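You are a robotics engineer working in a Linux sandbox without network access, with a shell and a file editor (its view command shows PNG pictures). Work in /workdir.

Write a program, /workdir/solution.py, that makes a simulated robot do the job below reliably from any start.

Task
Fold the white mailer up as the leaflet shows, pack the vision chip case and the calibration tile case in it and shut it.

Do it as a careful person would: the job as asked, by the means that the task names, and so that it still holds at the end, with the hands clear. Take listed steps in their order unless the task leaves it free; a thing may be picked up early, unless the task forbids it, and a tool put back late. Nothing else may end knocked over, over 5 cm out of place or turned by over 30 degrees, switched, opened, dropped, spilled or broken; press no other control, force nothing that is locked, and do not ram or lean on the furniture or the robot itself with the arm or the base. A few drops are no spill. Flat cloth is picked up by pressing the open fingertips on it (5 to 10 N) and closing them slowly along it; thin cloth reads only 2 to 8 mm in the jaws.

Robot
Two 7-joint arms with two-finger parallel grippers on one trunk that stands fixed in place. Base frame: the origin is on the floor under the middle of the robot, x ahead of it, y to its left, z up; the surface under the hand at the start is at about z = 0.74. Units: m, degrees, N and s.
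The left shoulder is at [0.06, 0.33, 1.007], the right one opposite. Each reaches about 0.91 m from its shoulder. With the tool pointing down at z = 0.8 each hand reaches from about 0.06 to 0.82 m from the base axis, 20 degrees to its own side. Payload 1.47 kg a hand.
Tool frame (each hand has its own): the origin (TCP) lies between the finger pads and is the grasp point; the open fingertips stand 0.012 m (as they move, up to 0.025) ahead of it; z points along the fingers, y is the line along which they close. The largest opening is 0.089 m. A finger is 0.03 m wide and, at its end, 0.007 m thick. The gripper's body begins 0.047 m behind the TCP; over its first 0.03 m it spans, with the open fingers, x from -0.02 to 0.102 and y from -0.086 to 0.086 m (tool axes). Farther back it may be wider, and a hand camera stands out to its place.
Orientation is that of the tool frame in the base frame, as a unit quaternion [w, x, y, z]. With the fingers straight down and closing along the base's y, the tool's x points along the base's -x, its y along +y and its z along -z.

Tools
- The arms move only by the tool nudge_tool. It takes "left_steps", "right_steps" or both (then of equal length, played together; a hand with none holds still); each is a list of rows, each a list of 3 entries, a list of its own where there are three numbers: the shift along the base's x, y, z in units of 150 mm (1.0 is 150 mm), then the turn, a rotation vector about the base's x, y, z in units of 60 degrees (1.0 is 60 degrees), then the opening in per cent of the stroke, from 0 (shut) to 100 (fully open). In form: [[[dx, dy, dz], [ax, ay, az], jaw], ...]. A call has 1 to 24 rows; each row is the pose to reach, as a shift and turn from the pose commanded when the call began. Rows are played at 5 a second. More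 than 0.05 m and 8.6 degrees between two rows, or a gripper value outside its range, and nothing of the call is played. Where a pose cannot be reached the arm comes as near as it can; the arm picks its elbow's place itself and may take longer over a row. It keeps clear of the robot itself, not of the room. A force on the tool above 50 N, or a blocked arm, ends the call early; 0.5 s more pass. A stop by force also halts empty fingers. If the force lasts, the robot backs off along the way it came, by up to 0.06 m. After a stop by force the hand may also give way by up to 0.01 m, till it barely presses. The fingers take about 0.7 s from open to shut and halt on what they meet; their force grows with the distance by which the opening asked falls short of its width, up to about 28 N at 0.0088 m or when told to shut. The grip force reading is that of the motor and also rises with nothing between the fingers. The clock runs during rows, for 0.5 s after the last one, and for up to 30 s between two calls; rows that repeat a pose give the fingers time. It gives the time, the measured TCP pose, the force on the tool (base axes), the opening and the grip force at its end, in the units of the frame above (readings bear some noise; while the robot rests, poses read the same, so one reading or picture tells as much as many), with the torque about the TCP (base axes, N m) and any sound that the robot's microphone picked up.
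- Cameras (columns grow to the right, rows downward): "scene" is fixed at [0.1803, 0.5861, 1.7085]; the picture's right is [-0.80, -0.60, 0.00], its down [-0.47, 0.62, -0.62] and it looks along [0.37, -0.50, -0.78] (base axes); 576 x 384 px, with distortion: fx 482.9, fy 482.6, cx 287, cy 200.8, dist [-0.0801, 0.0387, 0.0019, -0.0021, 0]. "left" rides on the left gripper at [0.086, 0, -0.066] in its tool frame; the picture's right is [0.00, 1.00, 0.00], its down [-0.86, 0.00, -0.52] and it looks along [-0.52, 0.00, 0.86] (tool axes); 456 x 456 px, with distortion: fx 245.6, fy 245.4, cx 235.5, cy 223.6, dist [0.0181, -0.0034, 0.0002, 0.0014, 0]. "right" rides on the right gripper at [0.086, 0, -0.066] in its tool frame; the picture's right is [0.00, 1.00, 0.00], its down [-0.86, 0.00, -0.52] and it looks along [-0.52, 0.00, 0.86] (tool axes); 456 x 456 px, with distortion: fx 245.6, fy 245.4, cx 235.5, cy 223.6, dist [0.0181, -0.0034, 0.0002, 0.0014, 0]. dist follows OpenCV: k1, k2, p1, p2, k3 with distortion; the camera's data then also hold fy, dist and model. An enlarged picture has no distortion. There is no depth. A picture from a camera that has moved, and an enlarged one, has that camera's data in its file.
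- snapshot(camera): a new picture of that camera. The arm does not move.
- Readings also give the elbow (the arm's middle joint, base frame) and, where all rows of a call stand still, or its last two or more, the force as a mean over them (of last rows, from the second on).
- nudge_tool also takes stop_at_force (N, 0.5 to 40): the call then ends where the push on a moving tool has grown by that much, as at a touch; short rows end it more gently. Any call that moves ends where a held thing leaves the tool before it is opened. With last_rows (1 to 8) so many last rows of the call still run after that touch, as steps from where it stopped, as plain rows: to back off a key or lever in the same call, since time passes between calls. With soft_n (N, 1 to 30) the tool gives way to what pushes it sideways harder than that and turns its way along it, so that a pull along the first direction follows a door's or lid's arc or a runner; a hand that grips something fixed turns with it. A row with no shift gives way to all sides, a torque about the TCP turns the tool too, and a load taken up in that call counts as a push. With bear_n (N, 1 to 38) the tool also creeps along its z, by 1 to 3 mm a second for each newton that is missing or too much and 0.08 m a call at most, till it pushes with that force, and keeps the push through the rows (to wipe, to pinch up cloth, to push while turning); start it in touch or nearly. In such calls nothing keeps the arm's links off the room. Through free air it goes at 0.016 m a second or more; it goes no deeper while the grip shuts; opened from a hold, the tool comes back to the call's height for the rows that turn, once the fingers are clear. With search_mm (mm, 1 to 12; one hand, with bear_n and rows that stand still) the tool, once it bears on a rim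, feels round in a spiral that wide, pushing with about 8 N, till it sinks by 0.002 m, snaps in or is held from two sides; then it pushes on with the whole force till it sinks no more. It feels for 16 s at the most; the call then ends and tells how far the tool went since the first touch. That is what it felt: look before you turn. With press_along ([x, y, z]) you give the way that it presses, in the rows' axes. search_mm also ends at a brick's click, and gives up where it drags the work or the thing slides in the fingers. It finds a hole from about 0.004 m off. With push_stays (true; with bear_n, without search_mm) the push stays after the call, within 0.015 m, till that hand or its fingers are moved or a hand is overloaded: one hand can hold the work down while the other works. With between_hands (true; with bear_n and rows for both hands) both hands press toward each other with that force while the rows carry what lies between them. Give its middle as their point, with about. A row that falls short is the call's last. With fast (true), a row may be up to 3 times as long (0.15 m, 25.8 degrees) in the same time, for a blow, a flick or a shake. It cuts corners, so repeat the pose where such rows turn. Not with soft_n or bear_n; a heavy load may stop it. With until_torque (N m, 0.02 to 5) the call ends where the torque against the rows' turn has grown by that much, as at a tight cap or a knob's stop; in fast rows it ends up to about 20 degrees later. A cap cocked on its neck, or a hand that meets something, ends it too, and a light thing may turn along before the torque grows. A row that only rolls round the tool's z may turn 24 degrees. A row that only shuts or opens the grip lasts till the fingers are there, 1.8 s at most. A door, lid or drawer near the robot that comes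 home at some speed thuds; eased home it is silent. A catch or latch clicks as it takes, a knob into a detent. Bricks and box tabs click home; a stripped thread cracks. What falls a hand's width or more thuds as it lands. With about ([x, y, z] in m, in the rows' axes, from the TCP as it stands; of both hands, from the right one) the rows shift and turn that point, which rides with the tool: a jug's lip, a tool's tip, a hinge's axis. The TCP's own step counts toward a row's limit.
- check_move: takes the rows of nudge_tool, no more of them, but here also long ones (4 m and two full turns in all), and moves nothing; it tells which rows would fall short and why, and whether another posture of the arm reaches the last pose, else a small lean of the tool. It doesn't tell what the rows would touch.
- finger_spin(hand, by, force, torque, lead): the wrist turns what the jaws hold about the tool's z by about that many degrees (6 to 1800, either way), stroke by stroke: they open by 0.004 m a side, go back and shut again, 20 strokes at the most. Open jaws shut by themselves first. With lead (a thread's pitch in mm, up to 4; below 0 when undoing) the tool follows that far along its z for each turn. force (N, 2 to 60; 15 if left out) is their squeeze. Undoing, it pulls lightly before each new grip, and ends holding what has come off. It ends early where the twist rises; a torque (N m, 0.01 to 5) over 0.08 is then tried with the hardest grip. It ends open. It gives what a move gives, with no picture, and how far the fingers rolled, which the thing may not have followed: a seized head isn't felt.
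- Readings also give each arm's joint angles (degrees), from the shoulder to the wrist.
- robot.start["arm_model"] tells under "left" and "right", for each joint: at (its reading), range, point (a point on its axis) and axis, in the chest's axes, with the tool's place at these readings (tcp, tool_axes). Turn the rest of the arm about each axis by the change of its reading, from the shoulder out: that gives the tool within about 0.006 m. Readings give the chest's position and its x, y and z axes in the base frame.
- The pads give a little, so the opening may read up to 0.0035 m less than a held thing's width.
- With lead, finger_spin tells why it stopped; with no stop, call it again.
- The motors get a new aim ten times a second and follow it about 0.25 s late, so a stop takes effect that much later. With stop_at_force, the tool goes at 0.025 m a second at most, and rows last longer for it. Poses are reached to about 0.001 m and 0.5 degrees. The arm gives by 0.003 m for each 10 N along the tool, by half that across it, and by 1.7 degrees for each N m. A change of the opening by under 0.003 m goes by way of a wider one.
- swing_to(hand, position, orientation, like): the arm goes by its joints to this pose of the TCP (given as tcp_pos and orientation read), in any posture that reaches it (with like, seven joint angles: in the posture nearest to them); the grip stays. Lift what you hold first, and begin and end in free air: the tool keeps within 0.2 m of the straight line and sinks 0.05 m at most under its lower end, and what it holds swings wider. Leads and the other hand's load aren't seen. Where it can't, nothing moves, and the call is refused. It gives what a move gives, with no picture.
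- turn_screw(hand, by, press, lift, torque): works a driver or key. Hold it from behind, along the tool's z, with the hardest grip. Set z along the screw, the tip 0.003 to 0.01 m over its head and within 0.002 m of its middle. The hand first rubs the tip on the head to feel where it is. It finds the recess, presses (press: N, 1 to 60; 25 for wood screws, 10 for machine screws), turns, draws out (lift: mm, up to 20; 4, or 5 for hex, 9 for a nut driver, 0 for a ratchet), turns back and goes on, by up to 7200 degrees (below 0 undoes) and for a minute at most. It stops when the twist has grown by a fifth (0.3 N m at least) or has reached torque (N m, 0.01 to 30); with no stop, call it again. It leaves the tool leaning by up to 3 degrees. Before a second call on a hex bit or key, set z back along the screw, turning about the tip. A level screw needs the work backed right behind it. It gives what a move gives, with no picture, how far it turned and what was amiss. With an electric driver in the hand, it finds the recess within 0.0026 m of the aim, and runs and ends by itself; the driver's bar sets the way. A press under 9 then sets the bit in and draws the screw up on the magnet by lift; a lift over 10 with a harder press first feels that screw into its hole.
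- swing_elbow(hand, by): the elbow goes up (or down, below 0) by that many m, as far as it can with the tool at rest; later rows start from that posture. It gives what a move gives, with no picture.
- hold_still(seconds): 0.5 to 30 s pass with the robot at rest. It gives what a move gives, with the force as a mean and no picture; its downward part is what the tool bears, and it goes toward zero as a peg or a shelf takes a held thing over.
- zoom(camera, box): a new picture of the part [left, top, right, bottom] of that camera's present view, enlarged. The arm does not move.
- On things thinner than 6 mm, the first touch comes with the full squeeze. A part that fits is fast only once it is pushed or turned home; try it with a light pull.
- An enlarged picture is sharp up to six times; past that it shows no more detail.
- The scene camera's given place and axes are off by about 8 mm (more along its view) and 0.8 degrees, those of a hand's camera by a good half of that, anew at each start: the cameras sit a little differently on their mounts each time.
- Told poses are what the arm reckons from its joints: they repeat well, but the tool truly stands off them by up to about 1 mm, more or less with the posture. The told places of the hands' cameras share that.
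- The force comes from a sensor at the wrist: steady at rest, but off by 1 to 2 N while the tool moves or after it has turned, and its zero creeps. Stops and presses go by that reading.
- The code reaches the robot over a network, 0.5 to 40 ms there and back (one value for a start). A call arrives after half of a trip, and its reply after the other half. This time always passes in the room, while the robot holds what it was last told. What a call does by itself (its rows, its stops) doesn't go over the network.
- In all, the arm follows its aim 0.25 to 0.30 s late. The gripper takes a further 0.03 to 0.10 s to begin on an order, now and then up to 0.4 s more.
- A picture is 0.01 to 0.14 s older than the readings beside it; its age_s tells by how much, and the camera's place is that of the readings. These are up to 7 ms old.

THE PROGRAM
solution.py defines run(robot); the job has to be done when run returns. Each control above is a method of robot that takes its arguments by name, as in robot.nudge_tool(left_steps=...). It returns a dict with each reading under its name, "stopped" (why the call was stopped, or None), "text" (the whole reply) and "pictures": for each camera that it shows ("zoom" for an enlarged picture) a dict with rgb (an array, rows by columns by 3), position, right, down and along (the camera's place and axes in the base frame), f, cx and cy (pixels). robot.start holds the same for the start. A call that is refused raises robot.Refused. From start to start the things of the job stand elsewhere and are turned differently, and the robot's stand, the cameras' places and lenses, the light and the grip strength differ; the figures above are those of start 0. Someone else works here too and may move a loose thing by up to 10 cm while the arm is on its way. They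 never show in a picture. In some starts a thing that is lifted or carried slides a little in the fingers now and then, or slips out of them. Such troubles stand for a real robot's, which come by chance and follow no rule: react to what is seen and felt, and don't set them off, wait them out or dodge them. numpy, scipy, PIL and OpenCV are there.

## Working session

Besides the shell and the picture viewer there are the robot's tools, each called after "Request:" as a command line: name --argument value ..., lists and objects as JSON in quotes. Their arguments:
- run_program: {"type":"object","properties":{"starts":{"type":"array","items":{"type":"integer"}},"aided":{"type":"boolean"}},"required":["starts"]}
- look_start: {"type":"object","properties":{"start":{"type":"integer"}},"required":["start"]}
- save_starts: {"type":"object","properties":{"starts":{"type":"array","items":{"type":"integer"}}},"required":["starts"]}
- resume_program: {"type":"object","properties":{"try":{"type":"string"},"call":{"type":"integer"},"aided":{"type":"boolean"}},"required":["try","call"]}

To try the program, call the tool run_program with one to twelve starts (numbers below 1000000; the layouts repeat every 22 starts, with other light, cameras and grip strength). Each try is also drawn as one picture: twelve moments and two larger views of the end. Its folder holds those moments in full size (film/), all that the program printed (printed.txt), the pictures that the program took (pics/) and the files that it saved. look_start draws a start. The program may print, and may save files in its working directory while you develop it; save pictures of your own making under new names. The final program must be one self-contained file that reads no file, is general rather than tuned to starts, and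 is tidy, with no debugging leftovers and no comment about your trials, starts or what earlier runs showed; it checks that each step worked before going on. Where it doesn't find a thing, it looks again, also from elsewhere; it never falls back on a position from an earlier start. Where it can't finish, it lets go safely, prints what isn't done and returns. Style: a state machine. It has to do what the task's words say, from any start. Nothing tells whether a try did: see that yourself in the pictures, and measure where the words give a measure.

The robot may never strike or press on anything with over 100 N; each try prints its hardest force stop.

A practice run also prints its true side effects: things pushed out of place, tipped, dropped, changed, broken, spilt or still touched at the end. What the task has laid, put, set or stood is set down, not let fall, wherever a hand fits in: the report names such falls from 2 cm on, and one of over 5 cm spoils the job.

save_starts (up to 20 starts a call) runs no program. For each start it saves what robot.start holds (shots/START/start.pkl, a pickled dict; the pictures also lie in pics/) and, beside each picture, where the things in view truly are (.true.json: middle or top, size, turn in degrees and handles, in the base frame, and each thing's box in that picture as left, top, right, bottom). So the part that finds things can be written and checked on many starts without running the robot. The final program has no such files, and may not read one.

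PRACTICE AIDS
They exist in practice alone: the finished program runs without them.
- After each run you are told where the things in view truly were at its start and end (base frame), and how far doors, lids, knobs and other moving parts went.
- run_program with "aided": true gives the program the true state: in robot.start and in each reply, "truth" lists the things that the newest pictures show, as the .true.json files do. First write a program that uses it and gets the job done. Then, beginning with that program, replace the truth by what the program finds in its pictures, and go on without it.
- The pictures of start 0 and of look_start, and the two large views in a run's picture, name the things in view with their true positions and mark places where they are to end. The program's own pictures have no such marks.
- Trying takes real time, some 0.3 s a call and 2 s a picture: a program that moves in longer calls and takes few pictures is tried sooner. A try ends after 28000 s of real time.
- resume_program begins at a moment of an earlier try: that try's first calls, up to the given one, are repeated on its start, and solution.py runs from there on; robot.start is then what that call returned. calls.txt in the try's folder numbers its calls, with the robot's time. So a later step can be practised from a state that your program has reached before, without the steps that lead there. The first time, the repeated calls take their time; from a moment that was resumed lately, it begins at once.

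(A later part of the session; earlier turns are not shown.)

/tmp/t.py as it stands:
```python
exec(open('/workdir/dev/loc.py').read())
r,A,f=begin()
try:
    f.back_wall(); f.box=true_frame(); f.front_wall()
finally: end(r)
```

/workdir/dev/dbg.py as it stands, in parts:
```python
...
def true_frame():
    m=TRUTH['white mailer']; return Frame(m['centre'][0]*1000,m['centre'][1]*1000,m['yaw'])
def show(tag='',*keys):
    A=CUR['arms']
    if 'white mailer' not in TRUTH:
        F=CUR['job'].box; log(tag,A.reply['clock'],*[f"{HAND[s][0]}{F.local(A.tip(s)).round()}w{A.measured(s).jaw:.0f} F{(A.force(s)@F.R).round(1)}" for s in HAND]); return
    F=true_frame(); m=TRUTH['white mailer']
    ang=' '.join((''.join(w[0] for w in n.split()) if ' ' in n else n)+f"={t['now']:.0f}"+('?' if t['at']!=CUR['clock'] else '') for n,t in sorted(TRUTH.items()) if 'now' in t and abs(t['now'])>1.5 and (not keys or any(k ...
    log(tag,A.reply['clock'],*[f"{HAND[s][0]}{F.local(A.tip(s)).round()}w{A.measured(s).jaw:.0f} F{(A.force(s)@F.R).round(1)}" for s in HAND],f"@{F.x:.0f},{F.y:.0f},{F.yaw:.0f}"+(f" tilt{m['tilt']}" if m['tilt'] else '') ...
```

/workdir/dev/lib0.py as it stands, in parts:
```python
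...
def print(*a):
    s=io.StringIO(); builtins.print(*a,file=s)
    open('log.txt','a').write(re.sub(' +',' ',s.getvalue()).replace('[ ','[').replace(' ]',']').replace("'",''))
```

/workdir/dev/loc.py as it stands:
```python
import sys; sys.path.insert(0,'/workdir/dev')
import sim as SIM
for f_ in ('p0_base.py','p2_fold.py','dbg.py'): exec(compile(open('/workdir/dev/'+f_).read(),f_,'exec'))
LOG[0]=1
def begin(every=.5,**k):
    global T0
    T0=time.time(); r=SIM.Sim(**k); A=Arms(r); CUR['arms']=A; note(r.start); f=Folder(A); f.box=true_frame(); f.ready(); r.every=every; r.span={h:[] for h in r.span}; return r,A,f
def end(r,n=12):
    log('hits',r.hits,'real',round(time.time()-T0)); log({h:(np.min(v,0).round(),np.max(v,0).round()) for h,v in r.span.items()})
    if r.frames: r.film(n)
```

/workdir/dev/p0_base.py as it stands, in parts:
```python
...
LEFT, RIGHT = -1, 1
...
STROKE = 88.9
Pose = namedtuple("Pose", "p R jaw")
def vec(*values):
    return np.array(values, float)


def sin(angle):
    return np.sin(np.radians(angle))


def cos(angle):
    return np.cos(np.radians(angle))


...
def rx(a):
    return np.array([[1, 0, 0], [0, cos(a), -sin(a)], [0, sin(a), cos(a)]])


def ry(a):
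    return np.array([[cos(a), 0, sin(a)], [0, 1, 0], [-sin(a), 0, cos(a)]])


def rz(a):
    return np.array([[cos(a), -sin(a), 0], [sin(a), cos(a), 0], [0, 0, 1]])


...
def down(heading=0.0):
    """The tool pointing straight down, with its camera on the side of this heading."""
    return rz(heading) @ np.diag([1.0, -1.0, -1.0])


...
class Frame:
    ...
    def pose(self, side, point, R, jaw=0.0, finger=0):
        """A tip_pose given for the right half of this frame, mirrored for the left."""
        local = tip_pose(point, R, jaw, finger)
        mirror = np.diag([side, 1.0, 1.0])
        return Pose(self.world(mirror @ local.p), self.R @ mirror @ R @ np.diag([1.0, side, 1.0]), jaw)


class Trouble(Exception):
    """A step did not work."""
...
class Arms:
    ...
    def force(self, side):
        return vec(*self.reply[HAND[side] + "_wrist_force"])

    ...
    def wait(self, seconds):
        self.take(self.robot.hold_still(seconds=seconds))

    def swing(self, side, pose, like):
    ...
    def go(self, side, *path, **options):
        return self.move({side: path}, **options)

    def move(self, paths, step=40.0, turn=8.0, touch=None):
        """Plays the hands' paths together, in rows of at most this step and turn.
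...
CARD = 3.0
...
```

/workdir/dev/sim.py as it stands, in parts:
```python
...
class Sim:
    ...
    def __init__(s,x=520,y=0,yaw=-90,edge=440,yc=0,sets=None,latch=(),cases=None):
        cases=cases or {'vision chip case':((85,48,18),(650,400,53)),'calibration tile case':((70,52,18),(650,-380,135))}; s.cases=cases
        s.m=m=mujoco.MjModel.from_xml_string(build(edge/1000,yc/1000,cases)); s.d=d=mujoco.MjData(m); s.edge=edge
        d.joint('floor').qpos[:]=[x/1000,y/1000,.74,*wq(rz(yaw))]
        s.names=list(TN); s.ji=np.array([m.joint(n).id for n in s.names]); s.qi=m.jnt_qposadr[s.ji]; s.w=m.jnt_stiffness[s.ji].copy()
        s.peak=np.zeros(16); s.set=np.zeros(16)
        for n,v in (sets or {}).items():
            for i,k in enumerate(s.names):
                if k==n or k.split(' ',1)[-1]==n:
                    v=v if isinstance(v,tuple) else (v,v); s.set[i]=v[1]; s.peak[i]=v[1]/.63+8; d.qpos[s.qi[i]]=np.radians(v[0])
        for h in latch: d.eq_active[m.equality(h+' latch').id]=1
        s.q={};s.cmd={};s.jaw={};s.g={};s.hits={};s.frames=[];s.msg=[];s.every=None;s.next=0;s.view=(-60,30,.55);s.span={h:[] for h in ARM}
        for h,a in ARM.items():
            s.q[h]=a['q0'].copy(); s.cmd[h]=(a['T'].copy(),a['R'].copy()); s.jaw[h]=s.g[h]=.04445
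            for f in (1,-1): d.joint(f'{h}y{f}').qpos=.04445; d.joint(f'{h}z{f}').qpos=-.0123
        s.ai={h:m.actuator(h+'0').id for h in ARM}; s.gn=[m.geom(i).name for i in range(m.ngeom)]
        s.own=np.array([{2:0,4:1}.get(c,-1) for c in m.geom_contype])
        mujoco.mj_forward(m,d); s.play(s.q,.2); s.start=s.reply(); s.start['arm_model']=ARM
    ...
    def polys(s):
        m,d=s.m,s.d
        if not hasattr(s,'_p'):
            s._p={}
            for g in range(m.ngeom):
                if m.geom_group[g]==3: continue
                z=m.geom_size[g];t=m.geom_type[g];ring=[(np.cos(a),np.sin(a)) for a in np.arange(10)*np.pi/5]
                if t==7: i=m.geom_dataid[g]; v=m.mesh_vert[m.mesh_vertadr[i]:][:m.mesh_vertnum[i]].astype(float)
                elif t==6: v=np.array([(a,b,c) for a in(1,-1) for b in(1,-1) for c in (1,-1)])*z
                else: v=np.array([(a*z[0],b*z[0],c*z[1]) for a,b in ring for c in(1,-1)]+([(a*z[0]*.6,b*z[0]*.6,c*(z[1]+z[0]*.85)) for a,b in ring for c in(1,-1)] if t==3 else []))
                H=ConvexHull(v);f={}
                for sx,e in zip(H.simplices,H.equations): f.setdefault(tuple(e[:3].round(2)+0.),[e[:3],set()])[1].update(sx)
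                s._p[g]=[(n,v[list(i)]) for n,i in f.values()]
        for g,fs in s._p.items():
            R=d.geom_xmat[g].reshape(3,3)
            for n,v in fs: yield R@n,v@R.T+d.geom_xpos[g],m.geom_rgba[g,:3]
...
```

View /workdir/view/a.png

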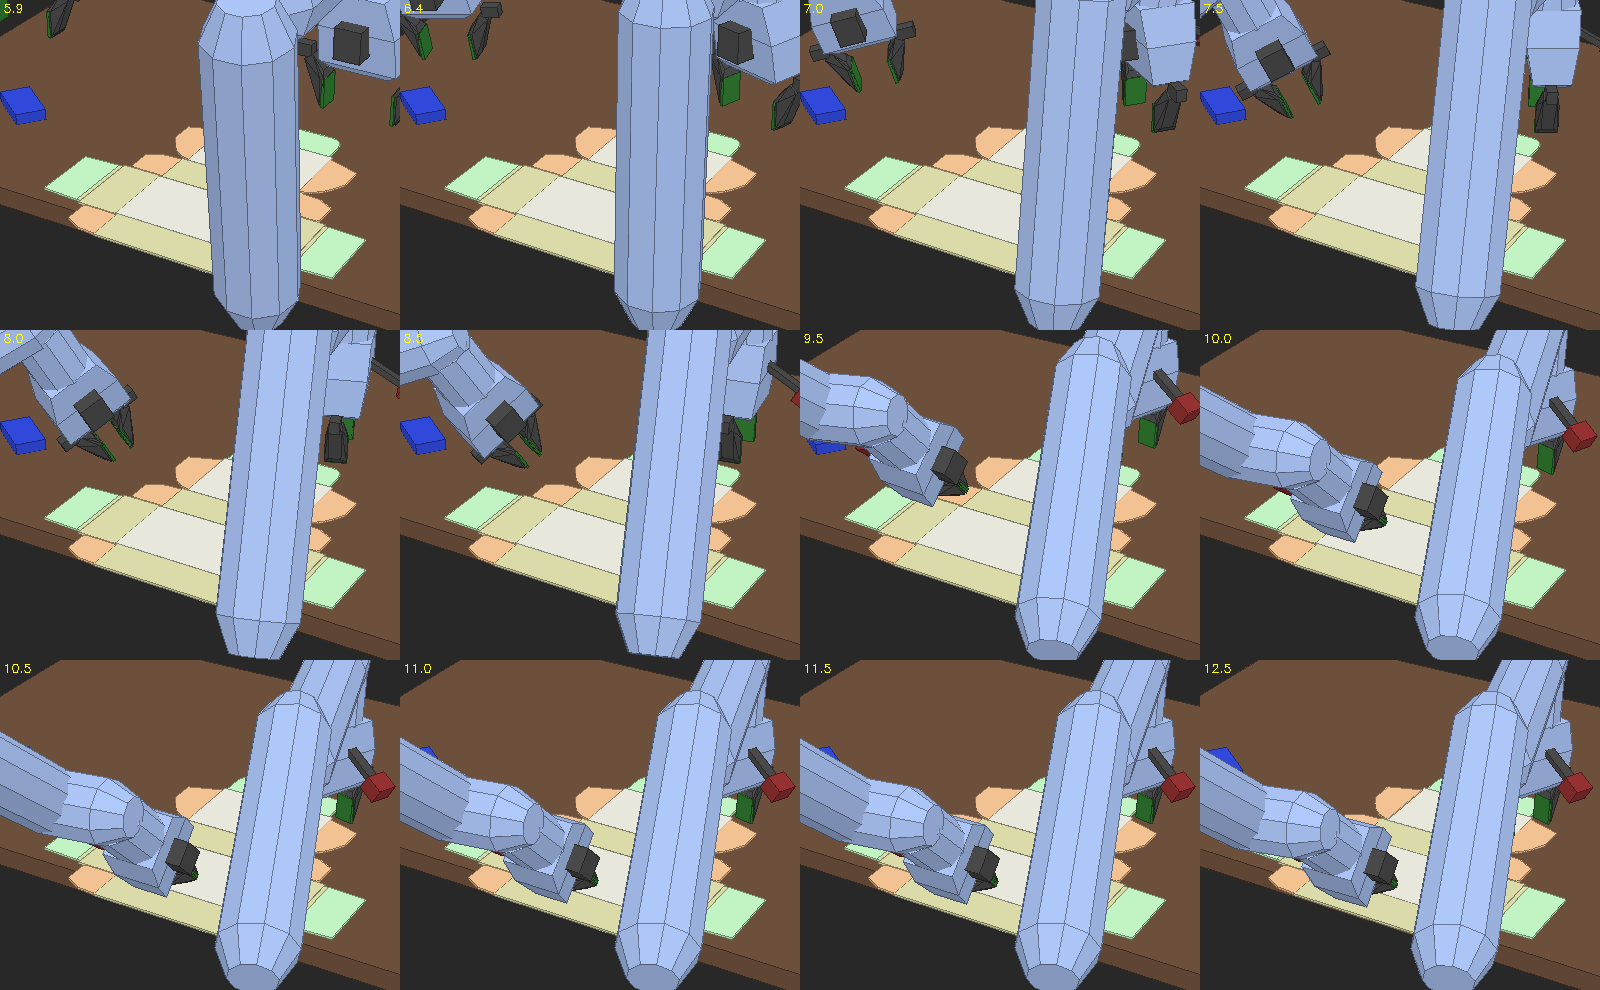

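```bash
cd /workdir
python3 - <<'E'
s=open('/workdir/dev/sim.py').read()
s=s.replace("if m.geom_group[g]==3: continue","if m.geom_group[g]==3 or s.gn[g][-4:] in('arm1','arm3'): continue")
s=s.replace("s.view=(-60,30,.55)","s.view=(35,30,.55)")
open('/workdir/dev/sim.py','w').write(s)
E
cat > dev/p2_fold.py <<'E'
# ---------------------------------------------------------------- folding

def on_panel(angle, along, off=CARD / 2):
    """(outward, up) from a crease to a point on the outside of a panel that is raised by an angle."""
    return along * cos(angle) + off * sin(angle), along * sin(angle) - off * cos(angle)


def lifted(pose, by):
    return pose._replace(p=pose.p + vec(0, 0, by))


def sweep(first, last, step):
    return np.linspace(first, last, int(np.ceil(abs(last - first) / step)) + 1)


class Folder:
    """The hand movements that fold the mailer, which lies in self.box."""

    SET_TIME = 6.0

    def __init__(self, arms):
        self.arms = arms
        self.box = None

    def ready(self):
        for side in (RIGHT, LEFT):
            self.arms.swing(side, Pose(vec(480, -side * 250, 1000), down(-side * 45), STROKE),
                            [side * 10, 0, 0, 100, 0, 80, side * 55])

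    def press(self, side, pose, force):
        """Lowers a hand from just above something until it presses on it with this force."""
        arms = self.arms
        arms.go(side, lifted(pose, 4))
        free, depth, felt = arms.force(side)[2], 0.0, 0.0
        while felt < 0.85 * force:
            depth += min(6.0, (force - felt) / 3)
            if depth > force:
                raise Trouble("there is nothing under the holding hand")
            arms.go(side, pose._replace(p=pose.p - depth * vec(0.3, 0, 1)), step=6)
            felt = arms.force(side)[2] - free

    def hold_floor(self, side, x, y, R, force=24.0):
        arms = self.arms
        self.press(side, self.box.pose(side, (x, y, CARD + 15 * abs(R[2, 0]) + 4 * abs(R[2, 1])), R), force)

    def back_wall(self):
        arms, box = self.arms, self.box
        slant = rx(45) @ down(180)

        def lifter(angle, along, jaw=70.0):
            out, up = on_panel(angle, along)
            R = rx(np.interp(angle, [0, 3, 20, 70, 100], [-4, -4, -12, -12, 0])) @ ry(np.interp(angle, [3, 40], [0, 15])) \
                @ down(np.interp(angle, [5, 60], [-19.5, 0]))
            return box.pose(RIGHT, (112, 59 + out, 0.5 + up), R, jaw, -1)

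        arms.move({LEFT: [box.pose(LEFT, (40, -35, 90), slant), box.pose(LEFT, (10, -35, 20), slant)],
                   RIGHT: [lifted(lifter(0, 170), 80), lifted(lifter(0, 170), 8)]})
        self.hold_floor(LEFT, 10, -33, slant); show('hold')
        arms.go(RIGHT, lifter(0, 170), lifter(0, 158), step=3); show('edge')
        arms.go(RIGHT, lifter(2.5, 158), step=3); show('up')
        arms.go(RIGHT, lifter(2.5, 167), lifter(0, 167), lifter(0, 158), step=3); show('again')
        last = 0
        for a in (8, 16, 30, 50, 70, 90, 115, 140):
            arms.go(RIGHT, *[lifter(b, np.interp(b, [0, 30, 60, 100], [158, 157, 155, 145])) for b in sweep(last, a, 4)[1:]], step=15); show(a); last=a
        arms.wait(self.SET_TIME)
        arms.go(RIGHT, *[lifter(b, 145) for b in range(130, 69, -10)], lifted(lifter(70, 145), 40), step=25); show('rest')

    def front_wall(self):
        arms, box = self.arms, self.box
        slant = ry(25) @ down()

        def lifter(angle, along=50.0):
            out, up = on_panel(angle, along)
            return box.pose(RIGHT, (50, -59 - out, CARD / 2 + up), ry(10) @ rx(15) @ down(), 34, 1)

        start = lifted(lifter(-8, 70), 40)
        arms.move({LEFT: [lifted(arms.aim[LEFT], 40), box.pose(LEFT, (100, -80, 90), rx(25) @ down(90)), box.pose(LEFT, (70, -20, 60), slant), box.pose(LEFT, (40, 12, 30), slant)],
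                   RIGHT: [box.pose(RIGHT, (210, 110, 200), down(), 34), box.pose(RIGHT, (210, -100, 150), down(), 34), lifted(start, 40), start]})
        self.hold_floor(LEFT, 40, 12, slant, 26); show('hold')
        arms.go(RIGHT, lifter(-8, 70), lifter(-8, 58), step=10); show('edge')
        arms.go(RIGHT, *[lifter(a, np.interp(a, [0, 30], [56, 50])) for a in range(0, 61, 10)]); show(60)
        arms.go(RIGHT, *[lifter(a) for a in sweep(70, 143, 10)]); show(143)
        arms.wait(self.SET_TIME)
        arms.go(RIGHT, *[lifter(a) for a in range(130, 69, -15)], lifted(lifter(70), 40)); show('rest')


E
python3 /tmp/t.py 2>&1 | cut -c1-220
```

```text
hold 12.7 l[-10 -34 6]w-1 F[-2.6 -7.7 26.7] r[98 192 9]w70 F[0 0 0] @524,-2,-90 
edge 14.6 l[-10 -33 6]w-1 F[-1.8 -5.8 23] r[99 188 4]w71 F[0.7 7.4 -0.1] @524,-2,-90 
up 15.7 l[-10 -33 6]w-1 F[-1.9 -5.9 22.9] r[99 188 11]w71 F[1.2 6.9 0] @523,-2,-90 back=2
again 18.0 l[-10 -32 6]w-1 F[-1.3 -5.1 22.2] r[98 188 4]w71 F[0.5 6.7 -0.1] @523,-2,-90 
8 18.9 l[-10 -32 6]w-1 F[-1 -4.6 21.7] r[99 187 28]w71 F[0.8 6.3 0.2] @523,-2,-91 back=5 lid=4
16 19.8 l[-10 -32 6]w-1 F[-0.6 -4 21.1] r[101 182 51]w71 F[1 6.2 0.5] @522,-2,-91 back=10 lid=9
30 21.1 l[-9 -32 6]w-1 F[-0.4 -3.6 20.6] r[104 168 88]w71 F[1.6 5.7 1.6] @522,-2,-91 back=22 lid=11
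50 22.6 l[-9 -31 6]w-1 F[-0.1 -3 20] r[108 133 130]w71 F[1.9 5.6 4.5] @522,-2,-91 back=40 lid=12
70 24.1 l[-9 -31 6]w-1 F[1.2 2.1 6.7] r[109 77 151]w70 F[0 0 0] @522,-2,-91 back=16 lid=3
90 25.6 l[-9 -31 6]w-1 F[0 -2.5 19.5] r[110 25 150]w70 F[0 0 0] @522,-2,-91 back=16 lid=3
115 27.5 l[-9 -31 6]w-1 F[0.4 -1.6 18.3] r[111 -37 133]w70 F[0 0 0] @522,-2,-91 back=16 lid=3
140 29.4 l[-10 -31 6]w-1 F[-0.2 -2.3 19.3] r[111 -87 95]w70 F[0 0 0] @522,-2,-91 back=16 lid=3
rest 39.1 l[-9 -30 6]w-1 F[-0.5 -2.1 19.1] r[110 76 183]w70 F[0 0 0] @521,-1,-91 back=16 lid=2
hold 47.7 l[-39 14 9]w-1 F[-4.1 -5.8 22.2] r[50 -112 35]w34 F[0 0 0] @521,-2,-91 back=14 lid=2
 ! 49.1 [force over 50 N]
hits {} real 8
{left: (array([22., 10., 2., 117., -108., 30., 48]), array([33., 29., 15., 132., 44., 36., 80])), right: (array([10., -8., -4., 41., -30., -1., 97]), array([38., 67., 7., 150., 24., 82., 157]))}
Traceback (most recent call last):
  File "/tmp/t.py", line 4, in <module>
    f.back_wall(); f.box=true_frame(); f.front_wall()
                                       ~~~~~~~~~~~~^^
  File "p2_fold.py", line 80, in front_wall
  File "p0_base.py", line 139, in go
  File "p0_base.py", line 160, in move
Trouble: a move was stopped: force over 50 N
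```

```bash
cd /workdir; cat > dev/p2_fold.py <<'E'
# ---------------------------------------------------------------- folding

def on_panel(angle, along, off=CARD / 2):
    """(outward, up) from a crease to a point on the outside of a panel that is raised by an angle."""
    return vec(along * cos(angle) + off * sin(angle), along * sin(angle) - off * cos(angle))


def under_edge(angle, length, depth, tilt):
    """The same for the end of a tilted pad that reaches in under the panel's edge by a depth."""
    return on_panel(angle, length) - on_panel(max(angle, 90 - tilt), depth, 0)


def lifted(pose, by):
    return pose._replace(p=pose.p + vec(0, 0, by))


def backed(pose, by):
    return pose._replace(p=pose.p - by * pose.R[:, 2])


def sweep(first, last, step):
    return np.linspace(first, last, int(np.ceil(abs(last - first) / step)) + 1)


def ramp(value, *pairs):
    return float(np.interp(value, *zip(*pairs)))


class Folder:
    """The hand movements that fold the mailer, which lies in self.box."""

    SET_TIME = 6.0
    LEANING = ry(25) @ down()

    def __init__(self, arms):
        self.arms = arms
        self.box = None

    def ready(self):
        for side in (RIGHT, LEFT):
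            self.arms.swing(side, Pose(vec(480, -side * 250, 1000), down(-side * 45), STROKE),
                            [side * 10, 0, 0, 100, 0, 80, side * 55])

    def aside(self, side):
        return self.box.pose(side, (200, -10, 130), self.LEANING)

    def press(self, side, pose, force):
        """Lowers a hand from just above something until it presses on it with this force."""
        arms = self.arms
        arms.go(side, lifted(pose, 4))
        free, depth, felt = arms.force(side)[2], 0.0, 0.0
        while felt < 0.85 * force:
            depth += min(6.0, (force - felt) / 3)
            if depth > force:
                raise Trouble("there is nothing under the holding hand")
            arms.go(side, pose._replace(p=pose.p - depth * vec(0.3, 0, 1)), step=6)
            felt = arms.force(side)[2] - free

    def on_floor(self, side, y=8):
        return self.box.pose(side, (36, y, CARD + 6), self.LEANING)

    def on_rim(self, side):
        return self.box.pose(side, (111, -15, 61.5), self.LEANING)

    def back_wall(self):
        arms, box = self.arms, self.box
        holder = box.pose(LEFT, (10, -35, CARD + 3), rx(45) @ down(180))

        def lifter(angle, length, depth):
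            tilt = ramp(angle + 3 * depth, (0, 4), (20, 14))
            out, up = under_edge(angle, length, depth, tilt)
            R = rx(-tilt) @ ry(ramp(angle, (3, 0), (40, 15))) @ down(ramp(angle, (5, -19.5), (60, 0)))
            return box.pose(RIGHT, (112, 59 + out, 0.5 + up), R, 70, -1)

        arms.move({LEFT: [lifted(holder, 80), lifted(holder, 15)],
                   RIGHT: [lifted(lifter(0, 170, 0), 80), lifted(lifter(0, 170, 0), 8)]})
        self.press(LEFT, holder, 24); show('hold')
        arms.go(RIGHT, lifter(0, 170, 0), lifter(0, 158, 0), step=4); show('edge')
        arms.go(RIGHT, *[lifter(a, 158, 0) for a in sweep(3, 27, 4)]); show('up')
        arms.wait(1.5); show('up')
        arms.go(RIGHT, *[lifter(a, 158, 0) for a in sweep(22, 7, 5)], lifter(5, 170, 3), lifter(2.5, 170, 6)); show('again')
        last = 2.5
        for a in (2.5, 16, 30, 50, 70, 90, 115, 142):
            arms.go(RIGHT, *[lifter(b, 159, ramp(b, (25, 6), (60, 18))) for b in sweep(last, a, 7)]); show(a); last=a
        arms.wait(self.SET_TIME)
        arms.go(RIGHT, *[lifter(b, 159, 18) for b in sweep(130, 70, 12)], lifted(lifter(70, 159, 18), 40)); show('rest')

    def front_wall(self):
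        arms, box = self.arms, self.box

        def lifter(angle, length=61.0):
            out, up = under_edge(angle, length, 11, 15)
            return box.pose(RIGHT, (50, -59 - out, CARD / 2 + up), ry(8) @ rx(15) @ down(),
                            ramp(angle, (30, 84), (90, 30)), 1)

        start = lifted(lifter(0, 70), 40)
        arms.move({LEFT: [lifted(arms.aim[LEFT], 40), box.pose(LEFT, (130, -80, 90), rx(25) @ down(90)),
                          box.pose(LEFT, (70, -20, 60), self.LEANING), lifted(self.on_floor(LEFT, 12), 20)],
                   RIGHT: [box.pose(RIGHT, (220, 110, 200), down(), 70), box.pose(RIGHT, (220, -100, 150), down(), 84),
                           lifted(start, 40), start]})
        self.press(LEFT, self.on_floor(LEFT, 12), 26); show('hold')
        arms.go(RIGHT, lifter(0, 70), lifter(0, 57), step=12); show('edge')
        arms.go(RIGHT, *[lifter(a, ramp(a, (20, 56), (50, 61))) for a in sweep(10, 60, 10)]); show(60)
        arms.go(RIGHT, *[lifter(a) for a in sweep(70, 143, 10)]); show(143)
        arms.wait(self.SET_TIME)
        arms.go(RIGHT, *[lifter(a) for a in sweep(130, 70, 15)], lifted(lifter(70), 40)); show('rest')

    def ear(self, side, end):
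        """Folds in the front (end = -1) or back (+1) ear of one side."""
        arms, box = self.arms, self.box

        def pusher(angle, gap=0.0):
            out, inward = on_panel(angle, 38, ramp(angle, (0, 17), (90, 13)) + gap)
            R = rz(-end * ramp(angle, (30, 0), (140, 35))) @ ry(38) @ down()
            return box.pose(side, (100 + out, end * (64 - inward), 31), R)

        arms.go(side, backed(pusher(0, 8), 70), pusher(0, 8))
        arms.go(side, *[pusher(a) for a in sweep(0, 90, 15)]); show('ear90')
        arms.go(side, *[pusher(a) for a in sweep(105, 155, 15)]); show('ear')
        arms.wait(3.0)
        arms.go(side, *[pusher(a) for a in sweep(135, 75, 20)], backed(pusher(70), 60)); show('rest')

    def swap(self, holder):
        """Lets this hand take over holding the floor."""
        arms, over = self.arms, lifted(self.on_floor(holder, -5), 95)
        arms.go(-holder, lifted(self.on_floor(-holder, 0), 10), lifted(self.on_floor(-holder, -5), 95))
        arms.move({-holder: [self.aside(-holder)], holder: [self.aside(holder), over]})
        self.press(holder, self.on_floor(holder, 0), 22); show('hold')

    def side_wall(self, side):
        arms, box = self.arms, self.box

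        def lifter(angle, length, depth):
            tilt = ramp(angle + 4 * depth, (0, 4), (20, 20))
            out, up = under_edge(angle, length, depth, tilt)
            R = ry(tilt) @ rx(ramp(angle, (25, 0), (65, 27))) @ down(90)
            return box.pose(side, (103.2 + out, 0, 0.5 + up), R, ramp(angle, (30, 80), (80, 24)), 1)

        def roll(angle, along):
            """The point on the inner wall's outside when it is rolled over by this angle."""
            up, inward = on_panel(min(90, 0.6 * angle), 6.6, 0) + on_panel(angle, along)
            return vec(103.2 - inward, 0, 62.7 + up)

        def roller(angle, along, tilt, jaw, finger):
            return box.pose(side, roll(angle, along) + vec(0, 0, 6), ry(tilt) @ rx(27) @ down(90), jaw, finger)

        arms.go(side, self.aside(side), lifted(lifter(0, 135, 0), 80), lifted(lifter(0, 135, 0), 8))
        arms.go(side, lifter(0, 135, 0), lifter(0, 122, 0), step=4); show('edge')
        arms.go(side, *[lifter(a, 122, 0) for a in sweep(3, 22, 4)]); show('up')
        arms.go(side, *[lifter(a, 122, 0) for a in sweep(17, 5, 6)], lifter(4, 135, 2), lifter(2, 135, 4)); show('again')
        last = 2
        for a in (2, 30, 60, 90):
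            arms.go(side, *[lifter(b, ramp(b, (20, 123), (60, 126)), ramp(b, (20, 4), (50, 18))) for b in sweep(last, a, 7)]); show(a); last=a
        arms.go(side, *[roller(a, 44, ramp(a, (30, 20), (95, 5)), 24, 1) for a in sweep(10, 95, 12)]); show('flat')
        arms.go(side, roller(95, 44, 5, 3, 1), roller(95, 44, 0, 3, 1), roller(95, 47, -8, 3, -1)); show('over')
        arms.go(side, *[roller(95, 47, -8, jaw, -1) for jaw in sweep(10, 66, 8)]); show('open')
        for first,last in ((105,140),(150,180)):
            arms.go(side, *[roller(a, 47, ramp(a, (95, -8), (130, 0)), 104.7 - roll(a, 47)[0] + ramp(a, (105, 10), (135, 0)), -1)
                        for a in sweep(first, last, 8)]); show(last)
        arms.go(side, arms.aim[side]._replace(jaw=0)); show('squeeze')
        arms.go(side, arms.aim[side]._replace(jaw=30))
        arms.go(side, backed(arms.aim[side], 70)); show('rest')
        arms.go(side, self.aside(side))

    def hold_rim(self, side):
        self.arms.go(side, lifted(self.on_rim(side), 40))
        self.press(side, self.on_rim(side), 18); show('hold')

    def on_lid(self, lean, x, along, inward=0.0):
        """A point by the open lid, which stands in line with the back wall at this angle."""
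        out, up = on_panel(lean, 61 + along, -inward)
        return vec(x, 59 + out, CARD / 2 + up)

    def tuck(self, side=RIGHT, lean=87.0):
        arms, box = self.arms, self.box

        def pinch(angle, jaw=0.0):
            along, inward = on_panel(angle, 33, 0)
            return box.pose(side, self.on_lid(lean, 58, 115 + along, inward), rx(angle + lean - 90) @ ry(80) @ down(), jaw)

        arms.go(side, box.pose(side, (230, 40, 190), ry(60) @ down(), 50), backed(pinch(0, 50), 70), pinch(0, 50))
        arms.go(side, pinch(0)); show('pinch')
        arms.go(side, *[pinch(a) for a in sweep(0, 60, 8)]); show(60)
        arms.go(side, *[pinch(a) for a in sweep(60, 105, 8)]); show(105)
        arms.wait(2.0)
        arms.go(side, *[pinch(a) for a in sweep(105, 60, 8)], pinch(60, 30))
        arms.go(side, backed(pinch(60, 30), 130)); show('rest')

    def wing(self, side, lean=87.0):
        arms, box = self.arms, self.box

        def pusher(angle, gap=0.0):
            out, inward = on_panel(angle, 40, ramp(angle, (0, 14), (100, 1.5)) + gap)
            jaw = ramp(angle, (100, 50), (130, inward + 1.5))
            return box.pose(side, self.on_lid(lean, 92 + 6.5 + out, 58, inward), rx(lean - 90) @ ry(60) @ down(), jaw, 1)

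        arms.go(side, backed(pusher(0, 12), 80), pusher(0, 12))
        arms.go(side, *[pusher(a) for a in sweep(0, 90, 15)]); show(90)
        arms.go(side, *[pusher(a) for a in sweep(100, 158, 10)]); show('wing')
        arms.wait(self.SET_TIME)
        arms.go(side, *[pusher(a) for a in sweep(145, 85, 15)], backed(pusher(85), 90)); show('rest')
        arms.go(side, self.aside(side))

    def shut(self, side=RIGHT):
        arms, box = self.arms, self.box

        def spot(lid, along, tuck=0.0, beyond=0.0):
            out, up = on_panel(90 + lid, along, 0) + on_panel(90 + lid + tuck, beyond)
            return vec(15, 61 + out, 62.5 + up)

        def one_finger(lid, tilt, jaw):
            return box.pose(side, spot(lid, 80), rx(tilt) @ down(), jaw, -1)

        def two_fingers(lid, tuck):
            across = spot(lid, 80) - spot(lid, 115, tuck, 28)
            return one_finger(lid, np.degrees(np.arctan2(across[2], across[1])), np.linalg.norm(across))

        def first(lid):
            return box.pose(side, spot(lid, ramp(lid, (10, 105), (45, 80))), rx(-15) @ down(), 85, -1)

        arms.go(side, box.pose(side, (200, 40, 240), down(), 85), lifted(first(-12), 70), first(-12)); show('behind')
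        arms.go(side, *[first(a) for a in sweep(-5, 20, 6)]); show(20)
        arms.go(side, *[first(a) for a in sweep(25, 48, 6)]); show(48)
        arms.go(side, *[two_fingers(ramp(t, (65, 48), (110, 56)), t) for t in sweep(65, 110, 8)]); show('bent')
        arms.go(side, *[two_fingers(a, 110) for a in sweep(58, 70, 3)]); show('in')
        arms.go(side, *[one_finger(70, tilt, ramp(tilt, (0, 70), (35, 50))) for tilt in sweep(35, 0, 7)]); show('free')
        arms.go(side, *[one_finger(70, -3, jaw) for jaw in sweep(70, 10, 10)])
        arms.go(side, *[one_finger(a, -3, 10) for a in sweep(70, 92, 3)]); show('down')
        arms.wait(10)
        arms.go(side, lifted(arms.aim[side], 10), lifted(arms.aim[side], 80), step=10); show('rest')


E
cat > /tmp/t.py <<'E'
exec(open('/workdir/dev/loc.py').read())
r,A,f=begin(x=525)
try:
    f.back_wall(); f.box=true_frame(); f.front_wall()
    f.ear(RIGHT,-1); f.ear(RIGHT,1); f.swap(RIGHT); f.ear(LEFT,-1); f.ear(LEFT,1)
finally: end(r)
E
python3 /tmp/t.py 2>&1 | cut -c1-420
```

```text
hold 12.8 l[-10 -36 6]w-1 F[-2.1 -6.1 23.4] r[98 192 9]w70 F[0 0 0] @529,-2,-90 
edge 14.3 l[-10 -35 6]w-1 F[-1.5 -5.5 22.7] r[99 188 5]w71 F[0.6 7.6 -0.1] @529,-2,-90 
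 ! 16.3 [right hand out of reach 0.008 [15 76 5 22 3 92 123]]
up 16.3 l[-10 -34 6]w-1 F[-0.9 -5.8 23.1] r[104 171 81]w71 F[3.5 4.4 0.5] @527,-3,-91 back=13 lid=20
up 17.8 l[-10 -34 6]w-1 F[0.4 -3.4 20.6] r[99 166 80]w70 F[0 0 0] @527,-3,-91 lid=5
 ! 19.6 [right hand out of reach 0.013 [13 72 11 26 1 93 121]]
again 19.6 l[-10 -34 6]w-1 F[0.5 -2.9 20] r[105 162 12]w71 F[-1.4 3.6 6.5] @527,-3,-91 
 ! 20.3 [right hand out of reach 0.027 [17 85 4 10 -0 98 128]]
2.5 20.3 l[-10 -34 6]w-1 F[0.5 -2.7 19.8] r[105 162 12]w71 F[0.9 3.8 7.5] @527,-3,-91 
 ! 21.4 [right hand out of reach 0.027 [17 85 4 10 0 98 128]]
16 21.4 l[-10 -34 6]w-1 F[0.4 -2.5 19.6] r[103 160 44]w70 F[0 0 0] @527,-2,-91 lid=4
 ! 22.7 [right hand out of reach 0.015 [15 84 9 8 0 100 124]]
30 22.7 l[-10 -34 6]w-1 F[-0.1 -4.1 23.4] r[100 162 81]w70 F[0 0 0] @527,-2,-91 lid=4
50 24.0 l[-10 -33 6]w-1 F[0.8 -1.5 18.5] r[105 125 116]w70 F[0 0 0] @527,-2,-91 lid=5
70 25.3 l[-10 -33 6]w-1 F[0.6 -1.4 18.1] r[108 76 140]w70 F[0 0 0] @527,-2,-91 lid=5
90 26.6 l[-10 -33 6]w-1 F[-1 -4.4 22.5] r[109 27 150]w70 F[0 0 0] @527,-2,-91 lid=5
115 28.1 l[-10 -33 6]w-1 F[-0.1 -2.3 19.4] r[111 -33 137]w70 F[0 0 0] @527,-2,-91 lid=5
142 29.6 l[-10 -33 6]w-1 F[-0.2 -2.4 19.6] r[112 -85 97]w70 F[0 0 0] @527,-2,-91 lid=5
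rest 37.5 l[-10 -32 6]w-1 F[-0.4 -2.1 19.2] r[109 77 180]w70 F[0 0 0] @526,-2,-91 lid=5
hold 46.1 l[-35 15 9]w-1 F[-4.9 -6.7 24.9] r[51 -85 40]w84 F[0 0 0] @526,-2,-91 lid=5
edge 47.8 l[-34 15 9]w-1 F[-0.4 -1.2 18.1] r[51 -76 -1]w85 F[0.4 -4.3 0.7] @527,-2,-90 lid=5
60 49.5 l[-34 11 9]w-1 F[-1.3 2.1 15.1] r[49 -73 50]w57 F[0 0 0] @535,-0,-88 front=5 lid=5
143 51.8 l[-34 11 9]w-1 F[-1.9 1.2 16.1] r[51 -17 37]w30 F[0 0 0] @535,-0,-88 front=5 lid=5
rest 59.5 l[-33 11 9]w-1 F[-1.7 0.2 17.1] r[49 -66 94]w48 F[0 0 0] @534,-0,-88 front=5 lid=5
ear90 63.8 l[-33 11 9]w-1 F[-1.6 -0.2 17.6] r[113 -40 31]w-1 F[0 0 0] @534,-0,-88 front=5 lid=5
ear 65.3 l[-33 11 9]w-1 F[-1.6 -0.3 17.7] r[71 -47 31]w-1 F[0 0 0] @534,0,-88 front=5 lid=5
rest 70.0 l[-32 11 9]w-1 F[-1.4 -0.6 17.7] r[162 -40 78]w-1 F[0 0 0] @534,0,-88 front=5 lid=5
ear90 73.4 l[-32 11 9]w-1 F[-1.3 -0.6 17.7] r[116 13 31]w-1 F[0 0 0] @533,0,-88 front=5 lid=5
ear 74.9 l[-32 11 9]w-1 F[-1.3 -0.7 17.8] r[74 26 31]w-1 F[0 0 0] @533,0,-88 front=5 lid=5
rest 79.6 l[-32 11 9]w-1 F[-1.2 -0.8 17.8] r[165 11 78]w-1 F[0 0 0] @533,0,-88 front=5 lid=5
hold 85.4 l[-196 -7 130]w-1 F[0 0 0] r[39 -6 9]w-1 F[4.9 -7.1 26.1] @532,3,-88 front=5 lid=5
ear90 88.8 l[-109 -27 31]w-1 F[0 0 0] r[38 -5 9]w-1 F[1.3 -3.2 21.4] @532,3,-88 front=5 lid=5
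ear 90.3 l[-68 -39 31]w-1 F[0 0 0] r[38 -5 9]w-1 F[0.8 -2.6 20.5] @532,3,-88 front=5 lid=5
rest 95.0 l[-159 -23 78]w-1 F[0 0 0] r[38 -5 9]w-1 F[0.6 -2 19.8] @532,3,-88 front=5 lid=5
ear90 98.4 l[-107 26 31]w-1 F[0 0 0] r[38 -4 9]w-1 F[0.6 -1.7 19.5] @532,3,-88 front=5 lid=5
ear 99.9 l[-65 34 31]w-1 F[0 0 0] r[38 -4 9]w-1 F[0.7 -1.6 19.4] @532,3,-88 front=5 lid=5
rest 104.6 l[-157 28 78]w-1 F[0 0 0] r[38 -4 9]w-1 F[0.7 -1.4 19.2] @532,2,-88 front=5 lid=5
hits {} real 17
{left: (array([8., 6., -6., 103., -108., 15., 44]), array([34., 36., 13., 141., 94., 62., 87])), right: (array([5., -3., -5., 8., -25., 4., 44]), array([33., 85., 13., 145., 97., 100., 149]))}
```

```bash
cd /workdir; cat > dev/rep.py <<'E'
"""rep.py file < new methods : replaces (or appends) defs of the same name"""
import sys,re
f='/workdir/dev/'+sys.argv[1]; s=open(f).read(); new=sys.stdin.read()
ind=re.match(r'\n*( *)',new).group(1)
for part in re.split(r'\n(?=%sdef )'%ind,'\n'+new.strip('\n'))[1:]:
    name=re.match(r' *def (\w+)',part).group(1); part=part.rstrip('\n')+'\n'
    m=re.search(r'^%sdef %s\(.*\n(?:(?:%s .*)?\n)*'%(ind,name,ind),s,re.M)
    if m: old=m.group(0); s=s[:m.start()]+part+old[len(old.rstrip('\n'))+1:]+s[m.end():]
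    else: s=s.rstrip('\n')+('\n\n' if ind else '\n\n\n')+part+'\n\n'; print('added',name)
open(f,'w').write(s)
E
python3 dev/rep.py p2_fold.py <<'E'
    def back_wall(self, overhang):
        arms, box = self.arms, self.box
        slant = rx(45) @ down(180)
        holder = box.pose(LEFT, (10, -35, CARD + 3), slant)
        lever = box.pose(LEFT, (30, -106, CARD + 3), slant)

        def lifter(angle, x=78.0):
            R = rz(ramp(angle, (20, 0), (75, 70), (110, 80))) @ ry(ramp(angle, (25, 40), (80, 12), (130, 0))) \
                @ rx(20) @ down(90)
            below = ramp(angle, (25, 11), (80, 2))
            out, up = on_panel(angle, ramp(angle, (25, 200), (80, 180), (110, 160)), below)
            return box.pose(RIGHT, (x - ramp(angle, (25, 0), (80, 14)), 59 + out, CARD / 2 + up), R,
                            ramp(angle, (30, 80), (90, 60)), 1)

        arms.move({LEFT: [lifted(lever, 80), lifted(lever, 6)],
                   RIGHT: [lifted(lifter(5.5, 96), 80), lifter(5.5, 96)]})
        arms.go(LEFT, lifted(lever, -1 - (overhang - 11) * sin(14)), step=3); show('seesaw')
        arms.go(RIGHT, lifter(5.5), step=8); show('under')
        arms.go(LEFT, lifted(lever, 6), step=4)
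        arms.go(LEFT, lifted(holder, 16))
        self.press(LEFT, holder, 26); show('hold')
        last = 5.5
        for a in (16, 30, 50, 70, 90, 115, 142):
            arms.go(RIGHT, *[lifter(b) for b in sweep(last, a, 5)[1:]]); show(a); last=a
        arms.wait(self.SET_TIME)
        arms.go(RIGHT, *[lifter(b) for b in sweep(130, 70, 12)], lifted(lifter(70), 70)); show('rest')

    def front_wall(self):
        arms, box = self.arms, self.box

        def lifter(angle, length=60.0):
            tilt = ramp(angle, (20, 40), (90, 10))
            out, up = under_edge(angle, length, 12, tilt)
            return box.pose(RIGHT, (50, -59 - out, CARD / 2 + up), rx(tilt) @ ry(8) @ down(), 34, 1)

        start = lifted(lifter(0, 76), 40)
        arms.move({LEFT: [lifted(arms.aim[LEFT], 40), box.pose(LEFT, (130, -80, 90), rx(25) @ down(90)),
                          box.pose(LEFT, (70, -20, 60), self.LEANING), lifted(self.on_floor(LEFT, 12), 20)],
                   RIGHT: [box.pose(RIGHT, (150, 110, 260), down(140), 34), box.pose(RIGHT, (240, 0, 200), down(60), 34),
                           box.pose(RIGHT, (200, -120, 120), down(), 34), start]})
        self.press(LEFT, self.on_floor(LEFT, 12), 26); show('hold')
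        arms.go(RIGHT, lifter(-2, 76), lifter(-2), step=12); show('edge')
        arms.go(RIGHT, *[lifter(a) for a in sweep(8, 60, 10)]); show(60)
        arms.go(RIGHT, *[lifter(a) for a in sweep(70, 143, 10)]); show(143)
        arms.wait(self.SET_TIME)
        arms.go(RIGHT, *[lifter(a) for a in sweep(130, 70, 15)], lifted(lifter(70), 40)); show('rest')
E
sed -i 's/x=525/x=515/; s/f.back_wall()/f.back_wall(45)/' /tmp/t.py;  python3 /tmp/t.py 2>&1 | cut -c1-620
```

```text
seesaw 12.1 l[-30 -104 -3]w-1 F[-0.1 -0.4 2.1] r[65 260 35]w80 F[0 0 0] @514,-0,-90 tilt10 front=-3
under 13.2 l[-30 -104 -3]w-1 F[-0.1 -0.4 2.2] r[47 260 35]w80 F[0 0 0] @514,-0,-90 tilt10 front=-4
hold 17.7 l[-7 -34 6]w-1 F[-3.2 -7.1 25.6] r[59 254 36]w80 F[0.5 0.4 -0.2] @518,2,-88 
16 18.8 l[-7 -34 6]w-1 F[-0.7 -3.5 21.7] r[60 249 71]w80 F[0.6 0.6 -0.9] @518,2,-88 back=9 lid=6
30 19.9 l[-7 -34 6]w-1 F[-0.2 -2.4 20.2] r[56 223 116]w80 F[0 0 0] @518,2,-88 
50 21.2 l[-7 -34 6]w-1 F[0.2 -1.8 19.8] r[54 162 160]w73 F[0 0 0] @518,2,-88 
70 22.5 l[-7 -33 6]w-1 F[0.3 -1.5 19.4] r[58 91 183]w67 F[0 0 0] @518,2,-88 
90 23.8 l[-7 -33 6]w-1 F[-0.5 -2.5 20.3] r[59 27 180]w60 F[0 0 0] @518,2,-88 
115 25.3 l[-7 -33 6]w-1 F[-0.4 -2.3 20.4] r[60 -41 149]w60 F[0 0 0] @518,2,-88 
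142 27.0 l[-7 -33 6]w-1 F[1.5 -0.8 23.2] r[57 -100 102]w60 F[0 0 0] @518,2,-88 
rest 35.3 l[-7 -32 6]w-1 F[-0.6 -2.1 20.2] r[59 92 253]w67 F[0 0 0] @517,3,-88 
 ! 44.5 [right hand out of reach 0.003 [-54 -26 89 159 -46 -16 175]]
hold 46.1 l[-35 14 9]w-1 F[-5.2 -6.5 25.6] r[49 -114 42]w34 F[0 0 0] @517,2,-88 
edge 47.8 l[-35 15 9]w-1 F[-2.5 -4.2 22.4] r[49 -98 -0]w34 F[0 0 0] @517,2,-88 
60 50.1 l[-34 13 9]w-1 F[-0.1 2.8 14.6] r[48 -82 46]w34 F[0.3 -2.8 -1.9] @525,4,-85 front=49
143 52.5 l[-35 12 9]w-1 F[-0 3 14.3] r[49 -15 36]w34 F[-0.6 -2.4 6.7] @526,4,-84 front=134
rest 60.3 l[-34 12 9]w-1 F[-1.3 1 16.8] r[47 -72 91]w34 F[0 0 0] @525,4,-84 front=81
ear90 64.2 l[-33 9 9]w-1 F[-1.9 1 17.2] r[111 -52 31]w-1 F[2.6 -3 3.2] @530,6,-82 front=126
ear 65.7 l[-32 7 9]w-1 F[-3.2 0.4 18.2] r[68 -60 31]w-1 F[0.9 -1.3 2] @532,7,-81 front=123
rest 70.4 l[-32 6 9]w-1 F[-1.2 0.9 17] r[158 -61 78]w-1 F[0 0 0] @532,6,-80 front=82
ear90 73.8 l[-32 6 9]w-1 F[-1.6 0.3 17.9] r[116 -4 31]w-1 F[0 0 0] @532,6,-81 front=80
ear 75.3 l[-32 6 9]w-1 F[-1.4 0.3 17.6] r[76 12 31]w-1 F[0 0 0] @532,6,-81 front=79
rest 80.0 l[-31 6 9]w-1 F[-1.3 0 17.9] r[165 -10 78]w-1 F[0 0 0] @532,6,-81 front=78
hold 85.8 l[-196 -0 130]w-1 F[0 0 0] r[38 -17 9]w-1 F[4.4 -7.9 27.4] @531,9,-81 front=77
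ear90 89.2 l[-112 -28 31]w-1 F[-1.6 -0.6 0.4] r[38 -16 9]w-1 F[0.2 -2.2 20.1] @532,9,-81 front=81 lfe=92
ear 90.7 l[-72 -42 31]w-1 F[-1.4 0.5 1] r[38 -16 9]w-1 F[0.6 -2.6 21] @532,9,-81 front=72 lfe=154
rest 95.4 l[-161 -19 78]w-1 F[0 0 0] r[37 -15 9]w-1 F[-0.1 -1.2 18.9] @531,9,-80 front=71 lfe=90
ear90 98.8 l[-105 25 31]w-1 F[0 0 0] r[38 -15 9]w-1 F[0.1 -1.1 18.6] @531,9,-80 front=73 lfe=89
ear 100.3 l[-63 30 31]w-1 F[0 0 0] r[37 -15 9]w-1 F[0.3 -1.4 19.9] @531,9,-80 front=74 lfe=89
rest 105.0 l[-154 31 78]w-1 F[0 0 0] r[37 -15 9]w-1 F[0.1 -0.9 18.4] @531,8,-80 front=75 lfe=88
hits {(right link1, front): (87.5, 2.2)} real 17
{left: (array([9., 1., -8., 109., -107., 13., 43]), array([40., 32., 20., 146., 102., 60., 89])), right: (array([-120., -49., -4., 76., -30., -34., -74]), array([23., 57., 153., 160., 92., 74., 175]))}
```

```bash
cd /workdir; python3 dev/rep.py p2_fold.py <<'E'
    def press(self, side, pose, force=34.0):
        """Lowers a hand from just above something until it presses straight down on it with this force."""
        arms = self.arms
        arms.go(side, lifted(pose, 4))
        free, felt, aim = arms.force(side), np.zeros(3), pose.p
        give = pose.R @ np.diag([0.7, 0.7, 0.25]) @ pose.R.T
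        for _ in range(9):
            aim = aim - give @ (vec(0, 0, min(force, 1.5 * felt[2] + 10)) - felt)
            arms.go(side, pose._replace(p=aim), step=8)
            felt = arms.force(side) - free
            if felt[2] > 0.85 * force and np.hypot(*felt[:2]) < 0.12 * force:
                log('pressed', _, aim - pose.p, felt)
                return
        raise Trouble("the holding hand got no hold")

    def front_wall(self):
        arms, box = self.arms, self.box

        def lifter(angle, length=60.0):
            tilt = ramp(angle, (20, 38), (90, 22))
            out, up = under_edge(angle, length, 12, tilt)
            return box.pose(RIGHT, (65, -59 - out, CARD / 2 + up), rx(tilt) @ down(180), 34, -1)

        start = lifted(lifter(0, 76), 40)
        arms.move({LEFT: [box.pose(LEFT, (10, -35, 40), rx(45) @ down(180)), box.pose(LEFT, (150, -80, 90), down(100)),
                          box.pose(LEFT, (100, -30, 60), self.LEANING), lifted(self.on_floor(LEFT, 12), 20)],
                   RIGHT: [box.pose(RIGHT, (200, 100, 270), down(170), 34), box.pose(RIGHT, (220, -60, 230), down(180), 34),
                           box.pose(RIGHT, (180, -130, 120), rx(20) @ down(180), 34), start]})
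        self.press(LEFT, self.on_floor(LEFT, 12)); show('hold')
        arms.go(RIGHT, lifter(-2, 76), lifter(-2), step=12); show('edge')
        arms.go(RIGHT, *[lifter(a) for a in sweep(8, 60, 10)]); show(60)
        arms.go(RIGHT, *[lifter(a) for a in sweep(70, 146, 10)]); show(146)
        arms.wait(self.SET_TIME)
        arms.go(RIGHT, *[lifter(a) for a in sweep(130, 70, 15)], lifted(lifter(70), 40)); show('rest')
        arms.go(RIGHT, box.pose(RIGHT, (220, -80, 130), down(170)), box.pose(RIGHT, (220, -80, 130), down(80)), self.aside(RIGHT))
E
sed -i 's/def lifter(angle, x=78.0)/def lifter(angle, x=74.0)/; s/(25, 11), (80, 2)/(25, 15), (80, 2)/; s/(25, 0), (80, 14)/(25, 0), (80, 10)/; s/lifter(5.5/lifter(6.5/g; s/last = 5.5/last = 6.5/; s/holder, 26)/holder)/; s/(holder, 0), 22)/(holder, 0), 25)/' dev/p2_fold.py; python3 /tmp/t.py 2>&1 | cut -c1-620 | sed 's/w-1//g; s/F\[0 0 0\]//g'
```

```text
seesaw 12.1 l[-30 -104 -3] F[-0.1 -0.4 2.2] r[65 260 35]w80  @514,-0,-90 tilt10 front=-3
under 13.2 l[-30 -104 -3] F[-0.1 -0.4 2.1] r[43 261 35]w80  @514,-0,-90 tilt10 front=-4
 ! 17.9 [force over 50 N]
hits {(right palm, right wing): (12.8, 0.7)} real 3
{left: (array([32., 15., 7., 130., -108., 33., 49]), array([40., 25., 20., 143., -103., 40., 60])), right: (array([3., 56., 16., 75., 46., 25., -21]), array([6., 57., 18., 77., 47., 25., -20]))}
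Traceback (most recent call last):
  File "/tmp/t.py", line 4, in <module>
    f.back_wall(45); f.box=true_frame(); f.front_wall()
    ~~~~~~~~~~~^^^^
  File "p2_fold.py", line 88, in back_wall
  File "p2_fold.py", line 55, in press
  File "p0_base.py", line 139, in go
  File "p0_base.py", line 160, in move
Trouble: a move was stopped: force over 50 N
```

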